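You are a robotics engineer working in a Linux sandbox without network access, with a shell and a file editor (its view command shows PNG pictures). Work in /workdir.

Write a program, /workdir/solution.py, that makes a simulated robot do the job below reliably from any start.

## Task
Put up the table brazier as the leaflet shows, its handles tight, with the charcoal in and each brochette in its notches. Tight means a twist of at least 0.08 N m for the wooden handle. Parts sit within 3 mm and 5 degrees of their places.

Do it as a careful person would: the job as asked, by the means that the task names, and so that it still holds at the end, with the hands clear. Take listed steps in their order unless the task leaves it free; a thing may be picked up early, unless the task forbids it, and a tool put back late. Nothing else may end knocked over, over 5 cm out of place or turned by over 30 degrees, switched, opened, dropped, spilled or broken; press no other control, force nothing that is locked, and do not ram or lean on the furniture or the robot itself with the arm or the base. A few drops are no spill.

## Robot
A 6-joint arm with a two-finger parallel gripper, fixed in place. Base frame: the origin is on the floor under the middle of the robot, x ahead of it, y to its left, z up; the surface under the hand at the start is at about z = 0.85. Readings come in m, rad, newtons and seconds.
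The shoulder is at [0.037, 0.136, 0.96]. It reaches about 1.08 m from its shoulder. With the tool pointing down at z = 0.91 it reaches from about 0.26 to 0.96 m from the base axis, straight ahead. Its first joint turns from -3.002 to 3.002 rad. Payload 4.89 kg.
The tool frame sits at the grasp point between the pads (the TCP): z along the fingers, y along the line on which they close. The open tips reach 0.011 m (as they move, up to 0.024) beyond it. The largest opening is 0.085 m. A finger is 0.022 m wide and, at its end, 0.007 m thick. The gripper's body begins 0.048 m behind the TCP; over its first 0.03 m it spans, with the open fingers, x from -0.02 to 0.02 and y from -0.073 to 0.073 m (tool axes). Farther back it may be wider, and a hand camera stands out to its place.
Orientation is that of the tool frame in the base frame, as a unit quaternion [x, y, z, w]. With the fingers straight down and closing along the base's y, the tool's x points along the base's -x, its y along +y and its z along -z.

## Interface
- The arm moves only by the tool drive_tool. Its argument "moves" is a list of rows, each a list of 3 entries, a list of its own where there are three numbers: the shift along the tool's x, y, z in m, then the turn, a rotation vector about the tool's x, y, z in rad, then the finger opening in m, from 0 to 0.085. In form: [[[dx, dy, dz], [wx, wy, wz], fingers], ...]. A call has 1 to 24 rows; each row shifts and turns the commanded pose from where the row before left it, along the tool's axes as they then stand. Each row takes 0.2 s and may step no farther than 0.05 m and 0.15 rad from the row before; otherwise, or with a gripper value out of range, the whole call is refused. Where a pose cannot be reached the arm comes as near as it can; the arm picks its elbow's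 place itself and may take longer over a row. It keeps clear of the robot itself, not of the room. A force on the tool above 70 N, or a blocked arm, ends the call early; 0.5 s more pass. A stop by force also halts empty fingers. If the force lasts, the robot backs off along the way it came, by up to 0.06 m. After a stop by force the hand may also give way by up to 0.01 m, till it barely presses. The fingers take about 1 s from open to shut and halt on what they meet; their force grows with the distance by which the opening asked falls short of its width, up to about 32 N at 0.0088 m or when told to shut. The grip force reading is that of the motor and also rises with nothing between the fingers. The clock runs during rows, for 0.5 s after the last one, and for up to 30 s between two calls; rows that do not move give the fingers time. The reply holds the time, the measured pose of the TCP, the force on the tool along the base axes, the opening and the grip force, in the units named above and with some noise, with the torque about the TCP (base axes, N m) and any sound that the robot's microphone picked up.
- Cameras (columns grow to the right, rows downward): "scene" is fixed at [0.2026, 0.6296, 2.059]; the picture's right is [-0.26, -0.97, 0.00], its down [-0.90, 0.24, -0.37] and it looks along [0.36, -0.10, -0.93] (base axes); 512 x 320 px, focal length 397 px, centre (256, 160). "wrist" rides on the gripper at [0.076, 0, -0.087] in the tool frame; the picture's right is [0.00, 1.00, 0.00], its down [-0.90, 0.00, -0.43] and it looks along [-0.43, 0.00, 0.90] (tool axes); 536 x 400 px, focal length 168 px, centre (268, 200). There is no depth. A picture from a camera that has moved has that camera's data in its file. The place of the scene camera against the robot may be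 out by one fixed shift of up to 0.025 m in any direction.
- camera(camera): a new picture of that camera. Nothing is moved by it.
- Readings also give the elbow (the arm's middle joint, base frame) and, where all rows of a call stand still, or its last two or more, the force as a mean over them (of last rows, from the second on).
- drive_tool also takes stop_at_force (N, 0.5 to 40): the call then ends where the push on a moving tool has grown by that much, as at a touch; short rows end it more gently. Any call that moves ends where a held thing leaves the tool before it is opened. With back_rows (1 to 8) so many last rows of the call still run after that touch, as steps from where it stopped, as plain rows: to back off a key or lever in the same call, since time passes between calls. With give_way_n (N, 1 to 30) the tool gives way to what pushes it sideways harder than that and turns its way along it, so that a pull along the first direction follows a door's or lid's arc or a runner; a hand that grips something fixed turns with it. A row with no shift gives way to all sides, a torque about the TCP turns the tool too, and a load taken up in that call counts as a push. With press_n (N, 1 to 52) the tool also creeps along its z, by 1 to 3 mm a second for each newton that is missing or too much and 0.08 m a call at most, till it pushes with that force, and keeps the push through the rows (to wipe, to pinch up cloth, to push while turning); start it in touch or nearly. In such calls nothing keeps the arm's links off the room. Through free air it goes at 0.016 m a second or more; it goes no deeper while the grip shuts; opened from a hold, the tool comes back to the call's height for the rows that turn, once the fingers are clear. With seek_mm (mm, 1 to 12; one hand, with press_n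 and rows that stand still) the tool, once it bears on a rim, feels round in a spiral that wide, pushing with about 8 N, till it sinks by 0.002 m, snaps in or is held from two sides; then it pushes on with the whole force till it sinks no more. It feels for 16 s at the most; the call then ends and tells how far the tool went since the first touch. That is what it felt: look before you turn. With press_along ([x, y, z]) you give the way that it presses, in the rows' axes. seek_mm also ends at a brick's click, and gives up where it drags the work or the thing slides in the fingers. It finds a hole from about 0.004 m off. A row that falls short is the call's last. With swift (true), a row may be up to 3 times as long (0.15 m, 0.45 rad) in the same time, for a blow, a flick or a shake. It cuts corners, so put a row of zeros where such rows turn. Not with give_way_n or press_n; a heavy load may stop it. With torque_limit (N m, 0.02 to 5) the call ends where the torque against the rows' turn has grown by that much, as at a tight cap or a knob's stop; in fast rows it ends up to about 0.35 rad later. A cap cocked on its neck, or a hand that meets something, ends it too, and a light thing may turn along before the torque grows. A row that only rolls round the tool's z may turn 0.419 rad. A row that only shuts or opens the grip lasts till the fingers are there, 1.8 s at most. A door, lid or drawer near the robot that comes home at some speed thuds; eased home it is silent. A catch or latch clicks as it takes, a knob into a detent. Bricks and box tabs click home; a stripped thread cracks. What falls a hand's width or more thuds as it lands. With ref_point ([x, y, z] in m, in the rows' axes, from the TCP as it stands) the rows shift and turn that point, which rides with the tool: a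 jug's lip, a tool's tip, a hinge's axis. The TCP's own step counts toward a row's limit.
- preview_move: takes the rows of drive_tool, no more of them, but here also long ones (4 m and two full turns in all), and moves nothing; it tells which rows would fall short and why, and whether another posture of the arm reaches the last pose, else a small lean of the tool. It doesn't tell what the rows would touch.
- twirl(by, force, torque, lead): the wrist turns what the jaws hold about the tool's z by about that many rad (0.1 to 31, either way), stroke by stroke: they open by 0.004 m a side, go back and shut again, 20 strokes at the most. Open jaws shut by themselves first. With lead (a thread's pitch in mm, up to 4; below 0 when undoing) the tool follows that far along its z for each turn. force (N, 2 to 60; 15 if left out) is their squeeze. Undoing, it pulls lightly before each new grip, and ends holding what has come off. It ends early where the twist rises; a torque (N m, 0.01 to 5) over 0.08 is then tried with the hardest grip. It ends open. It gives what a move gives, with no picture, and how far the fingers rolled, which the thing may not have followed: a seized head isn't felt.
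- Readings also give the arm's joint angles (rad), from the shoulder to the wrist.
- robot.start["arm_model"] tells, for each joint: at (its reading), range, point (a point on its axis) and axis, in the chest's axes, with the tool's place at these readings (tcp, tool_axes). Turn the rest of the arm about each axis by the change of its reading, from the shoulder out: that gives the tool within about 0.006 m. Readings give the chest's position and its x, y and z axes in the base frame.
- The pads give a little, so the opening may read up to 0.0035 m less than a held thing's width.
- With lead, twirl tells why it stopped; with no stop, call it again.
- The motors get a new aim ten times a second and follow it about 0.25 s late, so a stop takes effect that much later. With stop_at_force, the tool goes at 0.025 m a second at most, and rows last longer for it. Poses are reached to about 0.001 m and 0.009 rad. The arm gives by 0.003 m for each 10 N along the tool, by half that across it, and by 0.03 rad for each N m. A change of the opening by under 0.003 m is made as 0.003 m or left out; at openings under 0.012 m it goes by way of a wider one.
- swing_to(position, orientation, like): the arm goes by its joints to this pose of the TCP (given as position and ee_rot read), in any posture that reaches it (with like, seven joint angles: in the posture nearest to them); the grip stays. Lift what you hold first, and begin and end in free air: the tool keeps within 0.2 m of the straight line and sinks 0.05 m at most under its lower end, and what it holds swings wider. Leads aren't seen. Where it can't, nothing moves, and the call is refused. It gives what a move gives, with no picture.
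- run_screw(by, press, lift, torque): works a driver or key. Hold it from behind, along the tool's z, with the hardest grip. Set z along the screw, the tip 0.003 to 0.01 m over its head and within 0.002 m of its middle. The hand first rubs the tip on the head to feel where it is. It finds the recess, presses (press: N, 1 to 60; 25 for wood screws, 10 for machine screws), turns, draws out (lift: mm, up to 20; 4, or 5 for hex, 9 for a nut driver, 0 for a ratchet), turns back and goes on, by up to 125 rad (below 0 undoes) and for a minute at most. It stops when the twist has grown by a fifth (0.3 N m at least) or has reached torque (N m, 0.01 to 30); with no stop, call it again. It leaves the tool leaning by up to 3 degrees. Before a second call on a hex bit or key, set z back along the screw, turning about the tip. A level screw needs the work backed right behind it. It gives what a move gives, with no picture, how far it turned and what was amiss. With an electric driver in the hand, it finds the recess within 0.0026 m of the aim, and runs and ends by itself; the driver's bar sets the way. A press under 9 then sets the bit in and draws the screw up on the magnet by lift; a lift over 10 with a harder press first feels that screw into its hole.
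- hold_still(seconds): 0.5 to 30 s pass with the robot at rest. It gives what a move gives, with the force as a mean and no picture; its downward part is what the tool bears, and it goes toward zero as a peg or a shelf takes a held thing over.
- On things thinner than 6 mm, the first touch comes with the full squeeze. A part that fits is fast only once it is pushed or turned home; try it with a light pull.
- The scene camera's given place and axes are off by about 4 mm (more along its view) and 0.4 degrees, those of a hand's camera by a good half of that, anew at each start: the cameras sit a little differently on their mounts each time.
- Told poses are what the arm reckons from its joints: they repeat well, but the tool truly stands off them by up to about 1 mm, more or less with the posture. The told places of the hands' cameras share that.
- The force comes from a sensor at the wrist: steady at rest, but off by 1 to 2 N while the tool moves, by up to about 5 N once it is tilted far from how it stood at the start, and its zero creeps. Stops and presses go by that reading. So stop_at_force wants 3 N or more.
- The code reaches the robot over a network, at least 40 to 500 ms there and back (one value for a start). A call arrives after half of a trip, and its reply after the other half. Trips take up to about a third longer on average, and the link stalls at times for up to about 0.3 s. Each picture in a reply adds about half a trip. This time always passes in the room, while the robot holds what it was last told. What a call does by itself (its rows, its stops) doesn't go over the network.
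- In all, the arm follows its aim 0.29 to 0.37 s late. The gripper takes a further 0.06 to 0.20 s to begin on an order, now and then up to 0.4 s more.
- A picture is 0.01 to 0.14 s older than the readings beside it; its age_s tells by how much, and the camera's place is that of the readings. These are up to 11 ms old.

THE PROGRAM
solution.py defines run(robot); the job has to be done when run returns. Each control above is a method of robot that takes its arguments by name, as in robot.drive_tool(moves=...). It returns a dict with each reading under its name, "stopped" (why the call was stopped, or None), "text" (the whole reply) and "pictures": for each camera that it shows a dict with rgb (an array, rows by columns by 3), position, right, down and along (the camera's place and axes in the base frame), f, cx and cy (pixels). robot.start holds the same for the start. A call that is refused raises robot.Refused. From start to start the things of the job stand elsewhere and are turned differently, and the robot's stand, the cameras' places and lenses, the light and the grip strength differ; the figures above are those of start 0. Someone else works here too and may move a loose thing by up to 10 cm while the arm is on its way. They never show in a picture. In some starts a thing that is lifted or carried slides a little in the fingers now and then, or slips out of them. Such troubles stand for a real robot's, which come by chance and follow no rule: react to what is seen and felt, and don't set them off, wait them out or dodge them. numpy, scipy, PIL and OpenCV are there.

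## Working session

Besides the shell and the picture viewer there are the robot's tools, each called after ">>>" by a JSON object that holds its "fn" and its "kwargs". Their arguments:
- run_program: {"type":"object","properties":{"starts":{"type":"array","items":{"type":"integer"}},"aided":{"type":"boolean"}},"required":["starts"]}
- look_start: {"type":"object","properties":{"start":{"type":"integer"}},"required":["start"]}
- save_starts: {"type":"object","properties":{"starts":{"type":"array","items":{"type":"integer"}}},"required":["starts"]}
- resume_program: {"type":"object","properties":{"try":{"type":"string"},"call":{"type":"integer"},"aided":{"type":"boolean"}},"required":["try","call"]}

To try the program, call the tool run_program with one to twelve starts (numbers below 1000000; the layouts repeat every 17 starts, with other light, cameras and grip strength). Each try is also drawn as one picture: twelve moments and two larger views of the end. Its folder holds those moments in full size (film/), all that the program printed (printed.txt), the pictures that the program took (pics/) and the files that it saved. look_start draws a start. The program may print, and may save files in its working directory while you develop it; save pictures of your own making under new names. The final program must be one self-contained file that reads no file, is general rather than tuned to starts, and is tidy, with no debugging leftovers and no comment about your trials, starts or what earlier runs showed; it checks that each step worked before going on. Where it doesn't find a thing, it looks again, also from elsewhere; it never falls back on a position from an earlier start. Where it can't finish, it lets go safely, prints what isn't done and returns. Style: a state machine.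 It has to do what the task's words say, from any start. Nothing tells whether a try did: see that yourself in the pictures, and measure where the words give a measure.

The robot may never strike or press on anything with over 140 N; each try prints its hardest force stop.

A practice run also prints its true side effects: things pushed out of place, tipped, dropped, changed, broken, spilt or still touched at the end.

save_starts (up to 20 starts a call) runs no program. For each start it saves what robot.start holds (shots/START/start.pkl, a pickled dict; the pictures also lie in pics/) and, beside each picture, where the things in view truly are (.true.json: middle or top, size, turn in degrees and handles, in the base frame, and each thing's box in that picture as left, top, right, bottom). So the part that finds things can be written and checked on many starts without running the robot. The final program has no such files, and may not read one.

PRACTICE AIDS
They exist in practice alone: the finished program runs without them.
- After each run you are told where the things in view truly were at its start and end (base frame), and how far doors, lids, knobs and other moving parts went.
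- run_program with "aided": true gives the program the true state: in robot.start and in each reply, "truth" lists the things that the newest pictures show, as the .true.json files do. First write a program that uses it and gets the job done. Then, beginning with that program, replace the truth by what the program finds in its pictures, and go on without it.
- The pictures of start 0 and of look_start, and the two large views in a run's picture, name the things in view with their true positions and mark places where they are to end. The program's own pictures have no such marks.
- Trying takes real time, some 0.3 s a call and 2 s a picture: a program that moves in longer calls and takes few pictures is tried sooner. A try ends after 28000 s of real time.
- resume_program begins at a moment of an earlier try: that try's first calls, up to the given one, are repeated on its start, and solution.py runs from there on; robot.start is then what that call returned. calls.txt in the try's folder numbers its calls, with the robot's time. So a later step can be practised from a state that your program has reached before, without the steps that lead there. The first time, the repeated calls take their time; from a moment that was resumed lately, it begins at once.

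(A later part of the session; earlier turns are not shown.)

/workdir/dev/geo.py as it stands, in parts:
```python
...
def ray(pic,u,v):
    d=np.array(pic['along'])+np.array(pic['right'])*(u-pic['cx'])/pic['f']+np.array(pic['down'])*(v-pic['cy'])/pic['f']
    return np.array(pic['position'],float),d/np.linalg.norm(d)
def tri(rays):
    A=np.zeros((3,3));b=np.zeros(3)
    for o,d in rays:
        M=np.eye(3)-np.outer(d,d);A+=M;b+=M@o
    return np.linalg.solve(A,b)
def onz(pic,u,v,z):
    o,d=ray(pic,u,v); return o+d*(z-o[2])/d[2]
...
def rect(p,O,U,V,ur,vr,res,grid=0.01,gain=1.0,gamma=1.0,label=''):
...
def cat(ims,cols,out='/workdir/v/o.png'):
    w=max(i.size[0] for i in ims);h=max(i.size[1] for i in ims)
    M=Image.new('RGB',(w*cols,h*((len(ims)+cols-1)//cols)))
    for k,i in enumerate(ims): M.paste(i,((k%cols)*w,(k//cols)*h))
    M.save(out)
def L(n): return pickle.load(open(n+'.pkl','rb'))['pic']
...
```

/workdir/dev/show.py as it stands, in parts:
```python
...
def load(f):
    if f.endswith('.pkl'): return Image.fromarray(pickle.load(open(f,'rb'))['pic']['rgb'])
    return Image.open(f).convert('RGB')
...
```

```bash
cd /workdir; cat dev/fitdims.py dev/geo.py dev/show.py dev/base.py dev/kin.py; cat dev/g1.py dev/g2.py dev/g3.py
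```

```text
"""development: fit model dimensions together with the camera's correction"""
import sys,pickle,glob
exec(open('/workdir/src/00_head.py').read()); exec(open('/workdir/src/10_shape.py').read())
from PIL import Image, ImageDraw
class V:
    def __init__(s,f):
        d=pickle.load(open(f,'rb')); p=d['pic']; s.name=f.split('/')[-1][:-4]
        s.told=pose(p['position'],Rotation.from_matrix(np.array([p['right'],p['down'],p['along']]).T).as_matrix())
        s.f=p['f']; s.c=np.array([p['cx'],p['cy']])-.5; s.rgb=p['rgb']; s.im=cv2.GaussianBlur(p['rgb'].astype('f4'),(0,0),0.6)
        s.tool=pose(d['p'],d['R']); s.width=d.get('width',0.085)
    def px(s,X,f=None): return X[:,:2]/X[:,2:3]*(f or s.f)+s.c
def match(v,uv,n,R):
    t=np.c_[-n[:,1],n[:,0]]; ds=np.arange(-R-1,R+1.01,0.5)
    prof=0
    for k in (-1,0,1):
        q=(uv[:,None]+ds[None,:,None]*n[:,None]+k*t[:,None]).astype('f4')
        prof=prof+cv2.remap(v.im,q[...,0],q[...,1],cv2.INTER_CUBIC)/3
    g=np.linalg.norm(prof[:,2:]-prof[:,:-2],axis=2); d=ds[1:-1]
    pk=(g[:,1:-1]>=g[:,:-2])&(g[:,1:-1]>=g[:,2:])
    sc=np.sqrt(g[:,1:-1])*pk*np.exp(-0.5*(d[1:-1]/(0.7*R))**2)
    i=sc.argmax(1)+1; r=np.arange(len(uv))
    a,b,c=g[r,i-1],g[r,i],g[r,i+1]
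    off=d[i]+0.25*(a-c)/np.minimum(a-2*b+c,-1e-6)
    return off,b*(sc.max(1)>0)
def gmask(uv):
    u=np.abs(uv[:,0]-267.5);w=uv[:,1]
    return (uv[:,0]>3)&(uv[:,0]<532)&(w>3)&(w<310)&~((u>52)&(w>218)&(u<95+(w-218)*1.3))
def fit(views,build,dims,free,cam,camfree=True,occl=(),sched=(5,4,3,2,1.5,1.5,1.5),thr=8,camprior=1.0,maxd=0.3,tool=False,mask=gmask,per=None):
    """build(dims)->(solids,marks) in the world (or the tool's) frame; dims in mm"""
    dims=dict(dims); cam=np.array(cam,float)
    def corners(d):
        so,ma=build(d); return np.vstack(list(so)+[l for l,_ in ma])
    for R in sched:
        sh=Shape(*build(dims)); C0=sh.corners
        dC=[(corners({**dims,k:dims[k]+0.01})-C0)/0.01 for k in free]
        ia,ib,tt=sh.rows[:,0].astype(int),sh.rows[:,1].astype(int),sh.rows[:,2:3]
        J=[];E=[];W=[];info=[]
        for v in views:
            T=v.told@nudge(cam)
            if tool: T=MOUNT@nudge(cam)
            idx,_=sh.shown(T[:3,3])
            for o in occl: idx=idx[~o.hides(T[:3,3],sh.points[idx],0.001)]
            Ti=inverse(T); X=carry(Ti,sh.points[idx]); ok=(X[:,2]>0.02)&(np.linalg.norm(X,axis=1)<maxd); idx=idx[ok];X=X[ok]
            uv=v.px(X); ok=mask(uv); idx,X,uv=idx[ok],X[ok],uv[ok]
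            if len(idx)==0: info.append(None); continue
            t=v.px(X+1e-4*sh.along[idx]@Ti[:3,:3].T)-uv; t/=np.linalg.norm(t,axis=1,keepdims=True); n=np.c_[-t[:,1],t[:,0]]
            off,g=match(v,uv,n,R)
            G=np.c_[n*v.f/X[:,2:3],-(n*X[:,:2]).sum(1)*v.f/X[:,2]**2]
            Jc=np.c_[-G,-np.cross(X,G)]*1e-3
            Jd=np.array([(((d[ia[idx]]*(1-tt[idx])+d[ib[idx]]*tt[idx])@Ti[:3,:3].T)*G).sum(1) for d in dC]).T.reshape(len(idx),len(free))
            w=np.minimum(g/30,1)*(g>thr)/(1+(off/(0.35*R))**2)
            J.append(np.c_[Jc*camfree,Jd]);E.append(off);W.append(w);info.append((uv,n,off,w))
        J=np.vstack(J);E=np.concatenate(E);W=np.concatenate(W)
        H=J.T@(J*W[:,None])+np.diag([0.05]*6+[0.3]*len(free)); x=np.linalg.solve(H,J.T@(W*E))
        cam=between(np.eye(4),nudge(cam)@nudge(x[:6]*1e-3))
        for k,d in zip(free,x[6:]): dims[k]+=d
    print('rms',np.sqrt((W*E**2).sum()/W.sum()).round(3),'n',len(E),'cam',(cam*1e3).round(2))
    print({k:round(float(dims[k]),2) for k in free})
    return dims,cam,info
def draw(views,info,sel,crop=(0,0,536,300),s=3,cols=2,out='/workdir/v/o.png',gamma=0.75):
    ims=[]
    for v,i in zip(views,info):
        if v.name not in sel: continue
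        I=Image.fromarray((255*(v.rgb/255.)**gamma).astype('u1')).crop(crop); I=I.resize((int(I.size[0]*s),int(I.size[1]*s)),Image.BICUBIC); d=ImageDraw.Draw(I)
        if i is not None:
            for (u,w),ww in zip((i[0]+.5-crop[:2])*s,i[3]): d.rectangle([u-.5,w-.5,u+.5,w+.5],fill='cyan' if ww>0.2 else 'red')
        d.text((3,3),v.name,fill='yellow'); ims.append(I)
    w,h=ims[0].size; M=Image.new('RGB',(w*min(cols,len(ims)),h*((len(ims)+cols-1)//cols)))
    for k,i in enumerate(ims): M.paste(i,((k%cols)*w,(k//cols)*h))
    M.save(out)
c_,s_=math.cos(math.radians(25.5)),math.sin(math.radians(25.5))
import numpy as np,pickle,json
def ray(pic,u,v):
    d=np.array(pic['along'])+np.array(pic['right'])*(u-pic['cx'])/pic['f']+np.array(pic['down'])*(v-pic['cy'])/pic['f']
    return np.array(pic['position'],float),d/np.linalg.norm(d)
def tri(rays):
    A=np.zeros((3,3));b=np.zeros(3)
    for o,d in rays:
        M=np.eye(3)-np.outer(d,d);A+=M;b+=M@o
    return np.linalg.solve(A,b)
def onz(pic,u,v,z):
    o,d=ray(pic,u,v); return o+d*(z-o[2])/d[2]
import cv2
from PIL import Image, ImageDraw
def proj(p,X):
    D=X-p['position'];z=D@p['along']
    return (D@p['right'])/z*p['f']+p['cx']-.5,(D@p['down'])/z*p['f']+p['cy']-.5
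def rect(p,O,U,V,ur,vr,res,grid=0.01,gain=1.0,gamma=1.0,label=''):
    O,U,V=map(lambda a:np.array(a,float),(O,U,V))
    us=np.arange(ur[0],ur[1],res)+res/2; vs=np.arange(vr[0],vr[1],res)+res/2
    u,v=np.meshgrid(us,vs); X=O+u[...,None]*U+v[...,None]*V
    x,y=proj(p,X)
    im=cv2.remap(p['rgb'],x.astype('f4'),y.astype('f4'),cv2.INTER_CUBIC)
    im=np.clip(255*gain*(im/255.)**gamma,0,255).astype('u1')
    I=Image.fromarray(im); d=ImageDraw.Draw(I,'RGBA')
    for g in np.arange(np.ceil(ur[0]/grid),ur[1]/grid):
        px=(g*grid-ur[0])/res; d.line([(px,0),(px,I.size[1])],fill=(0,255,255,60)); d.text((px+1,0),'%g'%round(g*grid*1000,1),fill='yellow')
    for g in np.arange(np.ceil(vr[0]/grid),vr[1]/grid):
        px=(g*grid-vr[0])/res; d.line([(0,px),(I.size[0],px)],fill=(0,255,255,60)); d.text((0,px),'%g'%round(g*grid*1000,1),fill='yellow')
    d.text((30,14),label,fill='red')
    return I
def cat(ims,cols,out='/workdir/v/o.png'):
    w=max(i.size[0] for i in ims);h=max(i.size[1] for i in ims)
    M=Image.new('RGB',(w*cols,h*((len(ims)+cols-1)//cols)))
    for k,i in enumerate(ims): M.paste(i,((k%cols)*w,(k//cols)*h))
    M.save(out)
def L(n): return pickle.load(open(n+'.pkl','rb'))['pic']
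from scipy.spatial.transform import Rotation as _R
def LC(n,cam,dz=0):
    p=dict(L(n)); A=np.array([p['right'],p['down'],p['along']]).T
    p['position']=np.array(p['position'])+A@cam[:3]+[0,0,dz]; A=A@_R.from_rotvec(cam[3:]).as_matrix()
    p['right'],p['down'],p['along']=A.T; return p
import sys,pickle,numpy as np
from PIL import Image, ImageDraw
def load(f):
    if f.endswith('.pkl'): return Image.fromarray(pickle.load(open(f,'rb'))['pic']['rgb'])
    return Image.open(f).convert('RGB')
def mont(files,out,scale=2,cols=2,crop=None):
    ims=[load(f) for f in files]
    if crop: ims=[i.crop(crop) for i in ims]
    w,h=[int(x*scale) for x in ims[0].size]
    rows=(len(ims)+cols-1)//cols
    M=Image.new('RGB',(w*min(cols,len(ims)),h*rows))
    for k,(i,f) in enumerate(zip(ims,files)):
        i=i.resize((w,h),Image.LANCZOS); ImageDraw.Draw(i).text((3,3),f.split('/')[-1],fill='yellow')
        M.paste(i,((k%cols)*w,(k//cols)*h))
    M.save(out)
if __name__=='__main__':
    import argparse
    ap=argparse.ArgumentParser(); ap.add_argument('files',nargs='+'); ap.add_argument('-o',default='/workdir/v/o.png'); ap.add_argument('-s',type=float,default=1.6); ap.add_argument('-c',type=int,default=2); ap.add_argument('--crop',default=None)
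    a=ap.parse_args()
    mont(a.files,a.o,a.s,a.c,tuple(map(int,a.crop.split(','))) if a.crop else None)
import math, pickle, time
import numpy as np
from scipy.spatial.transform import Rotation as Rot

def down(yaw=0.0):
    """Tool pointing down; yaw 0: closing along base y, camera on the robot's side."""
    return Rot.from_euler('z', yaw).as_matrix() @ np.diag([-1.0, 1.0, -1.0])

def rot(axis, a):
    axis=np.asarray(axis,float)
    return Rot.from_rotvec(axis/np.linalg.norm(axis)*a).as_matrix()

class Arm:
    def __init__(s, robot):
        s.r=robot; s.take(robot.start); s.cp,s.cR=s.p,s.R; s.grip=min(0.085,robot.start['width']); s.n=0
    def take(s,rep):
        s.last=rep
        if 'position' in rep:
            s.p=np.array(rep['position']); s.R=Rot.from_quat(rep['ee_rot']).as_matrix()
        return rep
    def rows(s,p0,R0,p1,R1,g,step=0.045,turn=0.14):
        rv=Rot.from_matrix(R0.T@R1).as_rotvec()
        n=max(1,math.ceil(np.linalg.norm(p1-p0)/step),math.ceil(np.linalg.norm(rv)/turn))
        out=[];R=R0
        for i in range(n):
            out.append([(R.T@(p1-p0)/n).tolist(),(rv/n).tolist(),float(g)])
            R=R@Rot.from_rotvec(rv/n).as_matrix()
        return out
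    def go(s,p,R=None,g=None,step=0.045,**kw):
        if R is None: R=s.cR
        if g is not None: s.grip=g
        rows=s.rows(s.cp,s.cR,np.array(p,float),R,s.grip,step); s.cp,s.cR=np.array(p,float),R
        for i in range(0,len(rows),24):
            rep=s.take(s.r.drive_tool(moves=rows[i:i+24],**kw))
            if rep['stopped']: print('STOPPED',rep['stopped'][:70]); s.cp,s.cR=s.p,s.R; break
        return rep
    def snap(s,name,cam='wrist'):
        rep=s.r.camera(camera=cam)
        pic=rep['pictures'][cam]
        pickle.dump(dict(pic=pic,p=s.p,R=s.R,width=s.last['width'],truth=rep.get('truth')),open(name+'.pkl','wb'))
        return rep

def tilted(az,tilt,spin=0.0):
    return rot([0,0,1],az)@rot([0,1,0],-tilt)@down(spin)
d=math.radians
def show(n,rep,name=None):
    tr=[(t['centre'],t['yaw'],t['tilt']) for t in rep.get('truth',[]) if name and name in t['name']]
    print(n,rep['position'],rep.get('mean force',rep['ft_force']),rep['wrist_torque'],rep['width'],rep['finger_force'],tr,[ (x,rep[x]) for x in rep if x not in ('mean force','stopped', 'text', 't', 'position', 'ee_rot', 'ft_force', 'wrist_torque', 'width', 'finger_force', 'joint angles', 'elbow', "joints allow a turn about the tool's z of", 'chest position', 'chest axes', 'truth', 'pictures') and not x.startswith('stopped')])
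def still(a,n=1,g=None):
    if g is not None: a.grip=g
    return a.take(a.r.drive_tool(moves=[[[0,0,0],[0,0,0],a.grip]]*n))
import numpy as np, math
from scipy.spatial.transform import Rotation as Rot
def _skew(a): return np.array([[0,-a[2],a[1]],[a[2],0,-a[0]],[-a[1],a[0],0]])
class Kin:
    def __init__(s,start):
        m=start['arm_model']; idx=[0,1,3,4,5,6]; s.idx=idx
        s.q0=np.array(m['at'])[idx]; s.rng=np.array(m['range'])[idx]
        c=np.array(start['chest position'])
        s.P=np.array(m['point'])[idx]+c; A=np.array(m['axis'])[idx]; s.A=A/np.linalg.norm(A,axis=1)[:,None]
        s.tcp=np.array(m['tcp'])+c; s.R0=Rot.from_matrix(np.array(m['tool_axes']).T).as_matrix()
        s.K=[_skew(a) for a in s.A]
    def fk(s,q):
        R=np.eye(3); t=np.zeros(3); ax=[];pt=[]
        for i in range(6):
            ax.append(R@s.A[i]); pt.append(R@s.P[i]+t)
            d=q[i]-s.q0[i]; Ri=np.eye(3)+math.sin(d)*s.K[i]+(1-math.cos(d))*s.K[i]@s.K[i]
            t=t+R@(s.P[i]-Ri@s.P[i]); R=R@Ri
        return R@s.tcp+t,R@s.R0,np.array(ax),np.array(pt)
    def ik(s,p,R,q,it=60):
        q=np.array(q,float)
        for _ in range(it):
            pp,RR,ax,pt=s.fk(q)
            e=np.r_[p-pp,0.3*Rot.from_matrix(R@RR.T).as_rotvec()]
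            if np.linalg.norm(e)<1e-4: return q,True
            J=np.vstack([np.cross(ax,pp-pt).T,0.3*ax.T])
            dq=np.linalg.solve(J.T@J+1e-4*np.eye(6),J.T@e)
            dq*=min(1,0.4/np.abs(dq).max())
            q=np.clip(q+dq,s.rng[:,0],s.rng[:,1])
        return q,False
exec(open('/workdir/dev/fitdims.py').read())
views=[V(f) for f in sorted(glob.glob('/workdir/runs/004_start14/[FPT]*.pkl'))]
def build(d):
    q=[box((d['cx0'],d['X']),(d['cy0'],d['Y']),(d['zf'],d['zt'])),
       box((d['so'],d['X']),(d['fy'],d['cy0']),(d['zf'],d['zt'])),
       box((d['fx'],d['cx0']),(d['eo'],d['Y']),(d['zf'],d['zt'])),
       box((d['si0'],d['si1']),(d['fy'],d['cy0']),(d['zf'],d['zt'])),
       box((d['fx'],d['cx0']),(d['ei0'],d['ei1']),(d['zf'],d['zt'])),
       box((d['lx'],d['X']),(d['ly'],d['Y']),(862,d['zb']))]
    so=mirrored(q)+[box((-d['X'],d['X']),(-d['Y'],d['Y']),(d['zb'],d['zf']))]
    so+=mirrored([box((-d['tw'],d['tw']),(d['Y'],d['TY']),(d['tb'],d['tz'])),lathe([(d['sr'],d['tz']),(d['sr'],d['sz'])],(0,d['sy']),16)],((1,1),(1,-1)))
    T=shift(d['x']*MM,d['y']*MM)@turn(EZ,d['yaw']*1e-3)
    return [carry(T,s) for s in so],[]
dims=dict(x=592,y=315,yaw=0,X=55.8,Y=120.8,zf=892,zb=889,zt=934,cx0=46.5,cy0=111.5,so=54.5,eo=119.5,fy=101.5,fx=36.5,si0=44.7,si1=46.4,ei0=109.7,ei1=111.4,lx=44,ly=109,tw=15.5,TY=176,tb=889,tz=891.9,sr=3,sz=904,sy=160)
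d,cam,info=fit(views,build,dims,['x','y','yaw','zf','X','Y','tw','TY','tz'],np.zeros(6))
d,cam,info=fit(views,build,d,list(dims),cam,sched=(3,2,2,1.5,1.5,1.2,1.2,1.2))
pickle.dump((d,cam),open('/workdir/dev/g1.pkl','wb'))
draw(views,info,['P0','T1','F3','F8'],crop=(118,20,418,240),s=3)
for v in views[:3]: print((inverse(v.tool)@v.told).round(4))
exec(open('/workdir/dev/fitdims.py').read())
d0,cam=pickle.load(open('/workdir/dev/g1.pkl','rb'))
def VV(pats):
    vs=[V(f) for p in pats for f in sorted(glob.glob('/workdir/runs/'+p+'.pkl'))]
    for v in vs: v.told=shift(-0.592,-0.3153,-0.0008)@v.told
    return vs
def place(d,so,ma=()):
    T=shift(d['x']*MM,d['y']*MM,d['z']*MM)@turn(EZ,d.get('yaw',0)*1e-2)@turn(EY,d.get('p',0)*1e-2)@turn(EX,d.get('r',0)*1e-2)
    return [carry(T,s) for s in so],[(carry(T,l),T[:3,:3]@n) for l,n in ma]
def circle(r,z,c): return lathe([(r,z)],c,32)
print('grate')
def grate(d):
    so=[box((-d['L'],d['L']),(-d['W'],d['W']),(0,d['h'])),box((-d['fl'],d['fl']),(-d['ft'],d['ft']),(d['h'],d['fh']))]
    ma=[(circle(r,d['rh'],(i*d['px'],j*d['py'])),EZ) for i in(-1,0,1) for j in(-1,1) for r in (d['ri'],d['ro'])]
    return place(d,so,ma)
vs=VV(['004*/G[0-5]','004*/P[02]','004*/F[0369]'])
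d=dict(x=0,y=300,z=862,yaw=0,L=105,W=42.5,h=4,fl=20,ft=2,fh=22,px=68,py=23.5,ri=15.3,ro=17.8,rh=8)
d,_,i1=fit(vs,grate,d,[k for k in d if k!='z'],cam,False,sched=(2.5,2,2,1.5,1.5,1.2),maxd=0.25)
print('board')
def board(d): return [box((d['x0'],d['x1']),(d['y0'],d['y1']),(d['z0'],d['z1']))],[]
vs=VV(['004*/[GBHFT]*','005*/[HQ]*'])
d=dict(x0=-122,x1=110,y0=-465,y1=465,z0=850,z1=862)
d,_,i1=fit(vs,board,d,list(d),cam,False,sched=(8,6,4,3,2,2),maxd=0.3)
print('end')
def diamonds(xs,d): return [(np.array([(x-d['dw'],s*d['t'],d['dz']),(x,s*d['t'],d['dz']+d['dh']),(x+d['dw'],s*d['t'],d['dz']),(x,s*d['t'],d['dz']-d['dh'])])*MM,s*EY) for x in xs for s in(-1,1)]
def end(d): return place(d,[box((-d['L'],d['L']),(-d['t'],d['t']),(0,d['H']))],diamonds([-d['dp'],0,d['dp']],d))
vs=VV(['004*/[GBHFTP]*'])
for y in (207.5,-208.5):
  d=dict(x=-68,y=y,z=862,yaw=0,r=0,L=44.5,t=1.5,H=60,dw=4.5,dh=8,dz=21,dp=20)
  d,_,i1=fit(vs,end,d,[k for k in d if k!='z'],cam,False,sched=(4,3,2,2,1.5,1.5),maxd=0.22)
print('side')
def side(d):
    so=[box((-d['L'],d['L']),(-d['t'],d['t']),(0,d['nb']))]
    cs=[(k-2.5)*d['np'] for k in range(6)]
    lo=[-d['L']]+[c+d['n0'] for c in cs]; hi=[c-d['n0'] for c in cs]+[d['L']]
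    lo2=[-d['L']]+[c+d['n1'] for c in cs]; hi2=[c-d['n1'] for c in cs]+[d['L']]
    so+=[np.vstack([box((a,b),(-d['t'],d['t']),(d['nb'],)),box((c,e),(-d['t'],d['t']),(d['H'],))]) for a,b,c,e in zip(lo,hi,lo2,hi2)]
    return place(d,so,diamonds([k*d['dp'] for k in range(-4,5)],d))
for y in (120,-120):
  d=dict(x=101,y=y,z=862,yaw=157.08,r=0,L=109.5,t=1.5,H=60,dw=4.5,dh=8,dz=21,dp=21.2,nb=53.5,np=34,n0=2.5,n1=8)
  d,_,i1=fit(vs,side,d,[k for k in d if k not in('z',)],cam,False,sched=(4,3,2,2,1.5,1.5),maxd=0.25)
print('handle')
def handle(d): return place(d,[lathe([(d['rn'],-22),(d['rn'],d['z1'])]),lathe([(d['rn'],d['z1']),(d['rh'],d['z2']),(d['rh2'],d['z3']),(d['rt'],d['z4'])])],[(circle(d['rb'],-22,(0,0)),-EZ)])
vs=VV(['005*/H*','004*/H0'])
d=dict(x=-178,y=-341,z=863,yaw=113,p=157-10,rn=10,z1=-6,rh=14,rh2=14,z2=3,z3=19,rt=12,z4=22,rb=3.5)
d,_,i1=fit(vs,handle,d,['x','y','z','yaw','p'],cam,False,sched=(8,6,5,4,3,2),maxd=0.25)
d,_,i1=fit(vs,handle,d,list(d),cam,False,sched=(3,3,2,2,1.5,1.5,1.5),maxd=0.25)
draw(vs,i1,['H0','H1','H2','H3'],crop=(200,80,340,220),s=3,cols=5)
print('briq')
def briq(d): return place(d,[lathe([(d['r0'],0),(d['R'],d['z1']),(d['R'],d['z2']),(d['r3'],d['H'])])])
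vs=VV(['005*/Q*','004*/T0'])
d=dict(x=-152,y=9,z=850,r0=13.9,R=14,z1=1,z2=19,r3=12,H=21)
d,_,i1=fit(vs,briq,d,[k for k in d if k not in('z','z1')],cam,False,sched=(3,3,2,2,1.5,1.5,1.5),maxd=0.25,thr=3)
exec(open('/workdir/dev/fitdims.py').read())
d0,cam=pickle.load(open('/workdir/dev/g1.pkl','rb'))
def VV(pats):
    vs=[V(f) for p in pats for f in sorted(glob.glob('/workdir/runs/'+p+'.pkl'))]
    for v in vs: v.told=shift(-0.592,-0.3153,-0.0008)@v.told
    return vs
def place(d,so,ma=()):
    T=shift(d['x']*MM,d['y']*MM,d['z']*MM)@turn(EZ,d.get('yaw',0)*1e-2)@turn(EY,d.get('p',0)*1e-2)@turn(EX,d.get('r',0)*1e-2)
    return [carry(T,s) for s in so],[(carry(T,l),T[:3,:3]@n) for l,n in ma]
def circle(r,z,c): return lathe([(r,z)],c,32)

def handle(d): return place(d,[lathe([(d['rn'],-22),(d['rn2'],d['z1'])]),lathe([(d['rn2'],d['z1']),(d['rh'],d['z2']),(d['rh2'],d['z3']),(d['rt'],d['z4'])])],[(circle(d['rb'],-22,(0,0)),-EZ)])
vs=VV(['005*/H*','004*/H0'])
d=dict(x=-177,y=-322,z=864,yaw=113,p=157,rn=10,rn2=10,z1=-6,rh=14,rh2=14,z2=3,z3=19,rt=12,z4=22,rb=3.5)
d,_,i1=fit(vs,handle,d,['x','y','z','yaw','p'],cam,False,sched=(10,8,6,5,4,3,2),maxd=0.25)
d,_,i1=fit(vs,handle,d,list(d),cam,False,sched=(3,3,2,2,1.5,1.5,1.5),maxd=0.25)
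draw(vs,i1,['H0','H1','H2','H3'],crop=(200,80,340,220),s=3,cols=5,out='/workdir/v/o1.png')
MOUNT=np.mean([inverse(v.tool)@v.told for v in [V(f) for f in glob.glob('/workdir/runs/005*/W*.pkl')]],0); print(MOUNT.round(4))
MOUNT=pose([0.076,0,-0.088],np.array([[0,-.9022,-.4313],[1,0,0],[0,-.4313,.9022]]))
def fing(d): return [box((d['x0'],d['x1']),(d['y']+d['w'],d['y']+d['w']+d['t']),(d['z']-37.5,d['z'])),box((d['x0'],d['x1']),(d['y']-d['w']-d['t'],d['y']-d['w']),(d['z']-37.5,d['z']))],[]
vs=[];ii=[]
for n,z in (('85',11),('70',16),('55',20),('40',22),('30',23),('20',24),('00',24)):
    v=V('/workdir/runs/005_start14/W%s.pkl'%n); print(v.width)
    d=dict(x0=-11,x1=11,y=0,w=v.width*500+.01,t=7,z=z)
    d,_,i=fit([v],fing,d,['y','w','t','z'],cam,False,sched=(4,3,2,2,1.5,1.5),tool=True,mask=lambda uv: uv[:,1]<(262 if n=='85' else 245),thr=4)
    vs.append(v); ii+=i
draw(vs,ii,['W85','W40'],crop=(168,200,368,300),s=5.2,cols=2,out='/workdir/v/o2.png')
a,b=Image.open('/workdir/v/o1.png'),Image.open('/workdir/v/o2.png'); M=Image.new('RGB',(2100,940)); M.paste(a,(0,0)); M.paste(b,(0,420)); M.save('/workdir/v/o.png')
```

```bash
cd /workdir; ls runs/008_start14 runs/008_start6; cat dev/e6.py; python3 dev/show.py runs/008_start14/K[0-5].pkl -s 1.2 -c 3
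```

```text
runs/008_start14:
K0.pkl
K1.pkl
K2.pkl
K3.pkl
K4.pkl
K5.pkl
K6.pkl
S0.pkl
S1.pkl
calls.txt
film
film.png
pics
printed.txt
solution.py

runs/008_start6:
K0.pkl
K1.pkl
K2.pkl
K3.pkl
K4.pkl
K5.pkl
K6.pkl
S0.pkl
S1.pkl
calls.txt
film
film.png
pics
printed.txt
solution.py
def run(robot):
    a=Arm(robot)
    sc=robot.start['pictures']['scene']
    F=np.array([0.592,0.315,0])
    for i,(x,y,z,az,t) in enumerate([(0.0,0.3,1.05,0,40),(0.0,0.1,1.05,0,40),(0.0,-0.15,1.05,0,40),(0.0,-0.45,1.05,0,30),(0.12,0.26,1.0,0,0),(0.05,0.35,0.95,0,30),(0.0,0.2,1.2,0,50)]):
        a.go(a.cp*[1,1,0]+[0,0,1.05]); a.go(F+[x,y,max(z,1.05)],tilted(d(az),d(t))); a.go(F+[x,y,z]); a.snap(f'K{i}')
    a.go([0.4,0.45,1.3],down(0),0.03)
    R=np.array([[0,0,1.],[0,1,0],[-1,0,0]]); R=rot([0,0,1],d(60))@R
    a.go([0.40,0.70,1.5],R); a.snap('S0','scene')
    a.go([0.40,0.70,1.5],R@rot([0,0,1],d(90))); a.snap('S1','scene')
```

View /workdir/v/o.png

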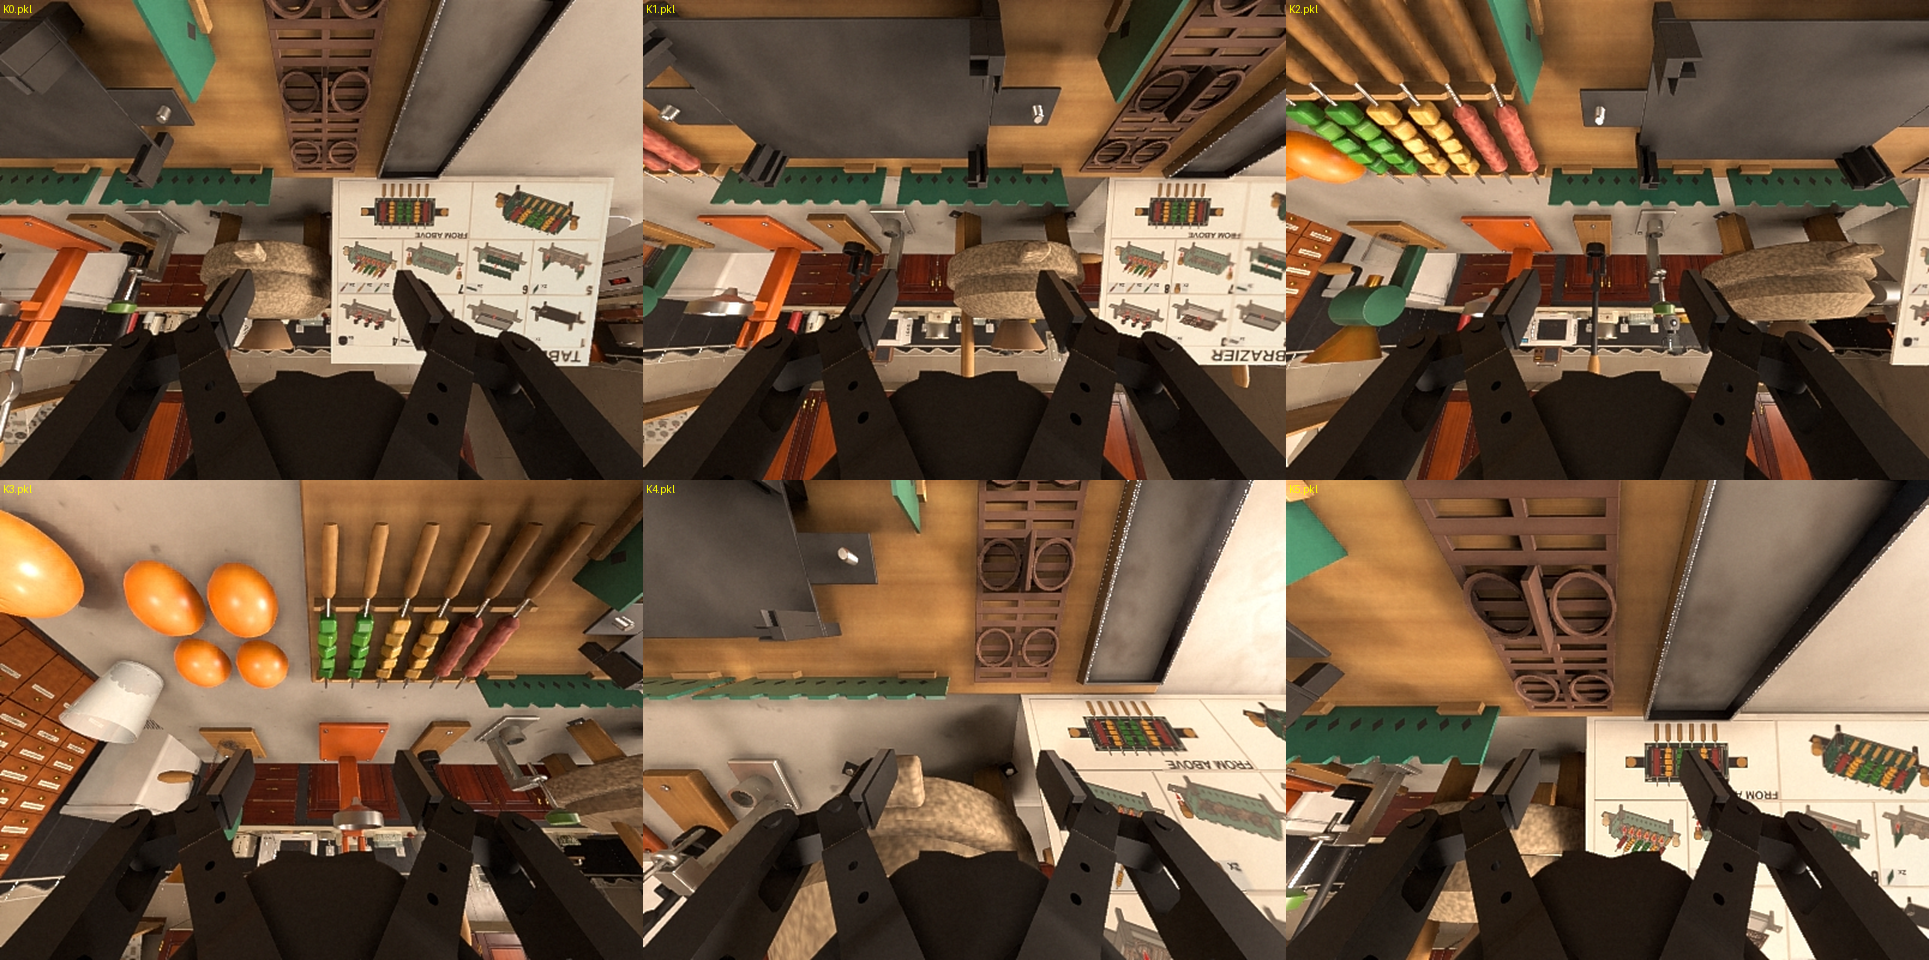

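View /workdir/start0/pics/000_scene.png

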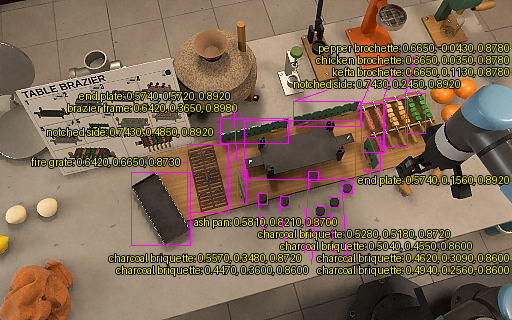

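```bash
cd /workdir; cat > dev/t2.py <<'E'
import sys; sys.path.insert(0,'/workdir/dev')
from geo import *
ims=[]
for n in ('S0','S1'):
    d=pickle.load(open(f'/workdir/runs/008_start14/{n}.pkl','rb')); p=d['pic']; P,R=d['p'],d['R']
    for k in ('position','right','down','along'): p[k]=np.array(p[k])
    view=R.T@(P-p['position']); print(n,view/np.linalg.norm(view),np.linalg.norm(view))
    U=R[:,0] if abs(view[1])>abs(view[0]) else R[:,1]
    ims.append(rect(p,P,U,R[:,2],(-0.15,0.15),(-0.30,0.05),0.0004,grid=0.02,gain=1.3,gamma=0.6,label=n))
cat(ims,2)
E
python3 dev/t2.py
```

```text
S0 [ 0.90428516 -0.37466255  0.20468592] 0.6176467113164289
S1 [-0.37763747 -0.90218875  0.20843562] 0.6175988584834011
```

View /workdir/v/o.png

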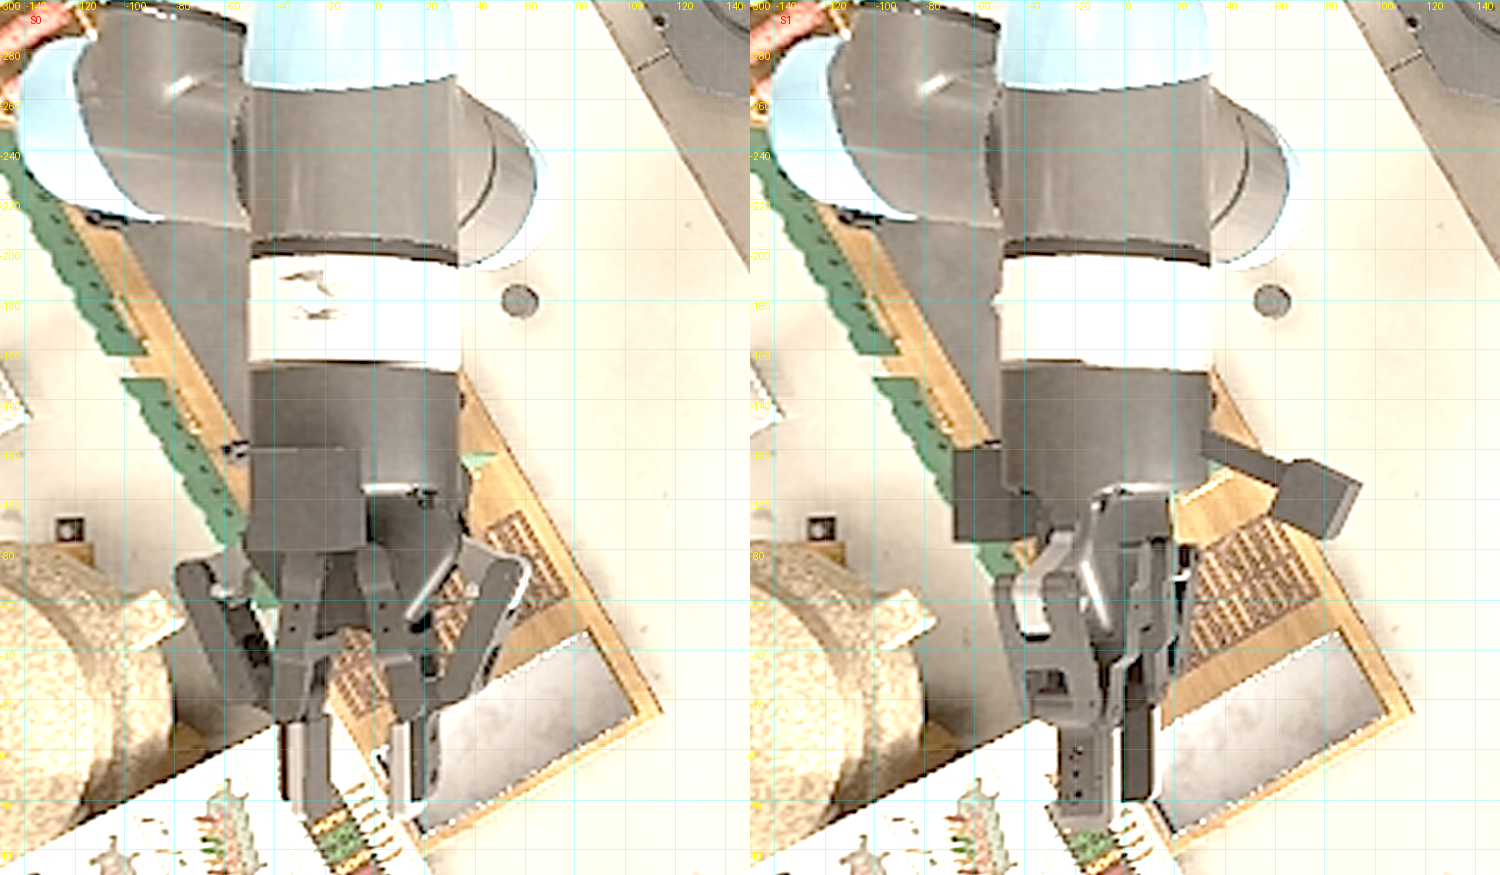

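```bash
cd /workdir; cat > dev/t3.py <<'E'
import sys; sys.path.insert(0,'/workdir/dev')
from geo import *
F=np.array([0.592,0.3153,0])
def P(n):
    p=dict(L(f'/workdir/runs/008_start14/{n}'))
    for k in ('position','right','down','along'): p[k]=np.array(p[k],float)
    p['position']=p['position']-F
    return p
s=1.2
def T(*obs): 
    return (tri([ray(P(n),(u-643*(int(n[1])%3))/s,(v-480*(int(n[1])//3))/s) for n,u,v in obs])*1000).round(0)
print('leaflet low right',T(('K0',333,178),('K1',1108,178),('K4',1022,697),('K5',1586,718)))
print('leaflet top right',T(('K0',331,362),('K1',1098,364),('K2',1892,364)))
print('leaflet low left',(onz(P('K0'),614/s,178/s,0.85)*1000).round())
print('spout tip',T(('K0',246,246),('K1',1028,246),('K4',912,758)))
print('press base',(onz(P('K3'),354/s,(723-480)/s,0.86)*1000).round(),(onz(P('K2'),(1657-1286)/s,210/s,0.86)*1000).round())
a=rect(P('K3'),(0,0,0.885),(0,-1,0),(-1,0,0),(0.2,0.8),(-0.35,0.2),0.0007,grid=0.05)
b=rect(P('K6'),(0,0,0.85),(0,-1,0),(-1,0,0),(-0.8,0.2),(-0.6,0.2),0.001,grid=0.05)
cat([b,a],2)
E
python3 dev/t3.py
```

```text
leaflet low right [124. 316. 859.]
leaflet top right [ 271.  316. 1115.]
leaflet low left [132. 752. 850.]
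spout tip [147. 196. 956.]
press base [ 235. -385.  860.] [208. -58. 860.]
```

View /workdir/v/o.png

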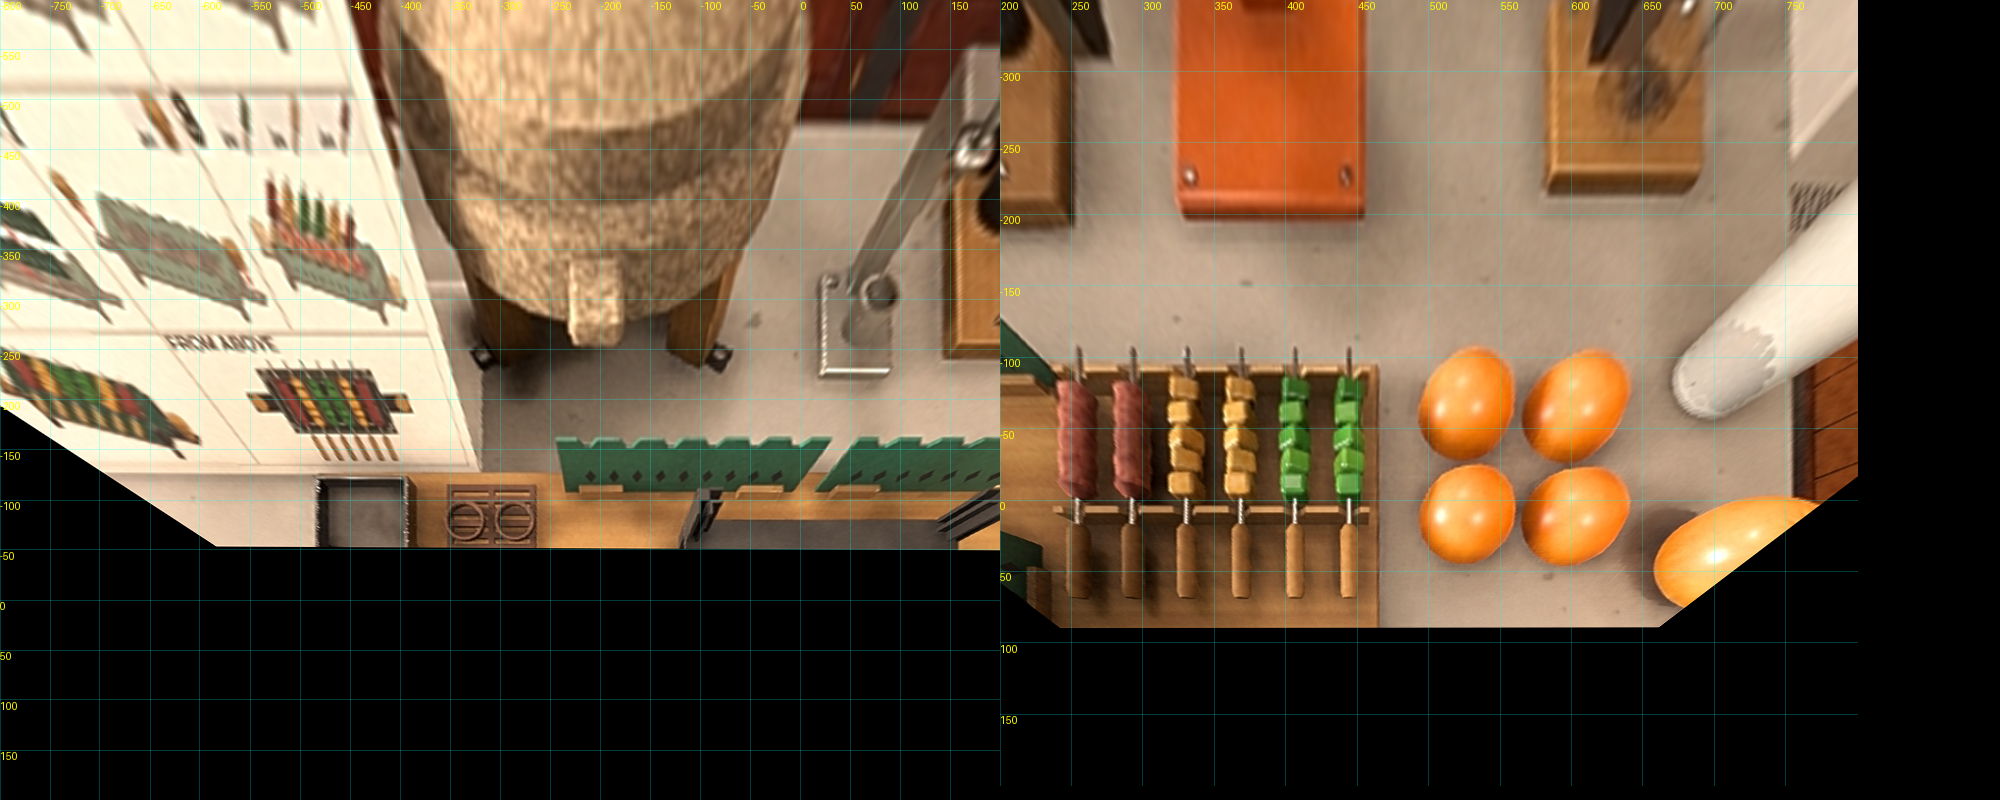

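```bash
cd /workdir
cat > dev/t4.py <<'E'
import sys; sys.path.insert(0,'/workdir/dev')
from geo import *
import glob
ims=[]
for s in map(int,sys.argv[1:]):
    st=pickle.load(open(f'/workdir/shots/{s}/start.pkl','rb')); p=dict(st['pictures']['scene'])
    tr=json.load(open(glob.glob(f'/workdir/shots/{s}/pics/*scene.true.json')[0]))
    tr=tr if isinstance(tr,list) else tr['things']
    F=np.array([t for t in tr if 'frame' in t['name']][0]['centre'])*[1,1,0]
    for k in ('position','right','down','along'): p[k]=np.array(p[k],float)
    p['position']=p['position']-F
    ims.append(rect(p,(0,0,0.86),(0,-1,0),(-1,0,0),(-0.7,0.65),(-0.2,0.35),0.002,grid=0.1,gamma=0.7,label=f'{s} {F[:2]}'))
cat(ims,3)
E
python3 dev/t4.py $(seq 0 16)
```

```text
(no output)
```

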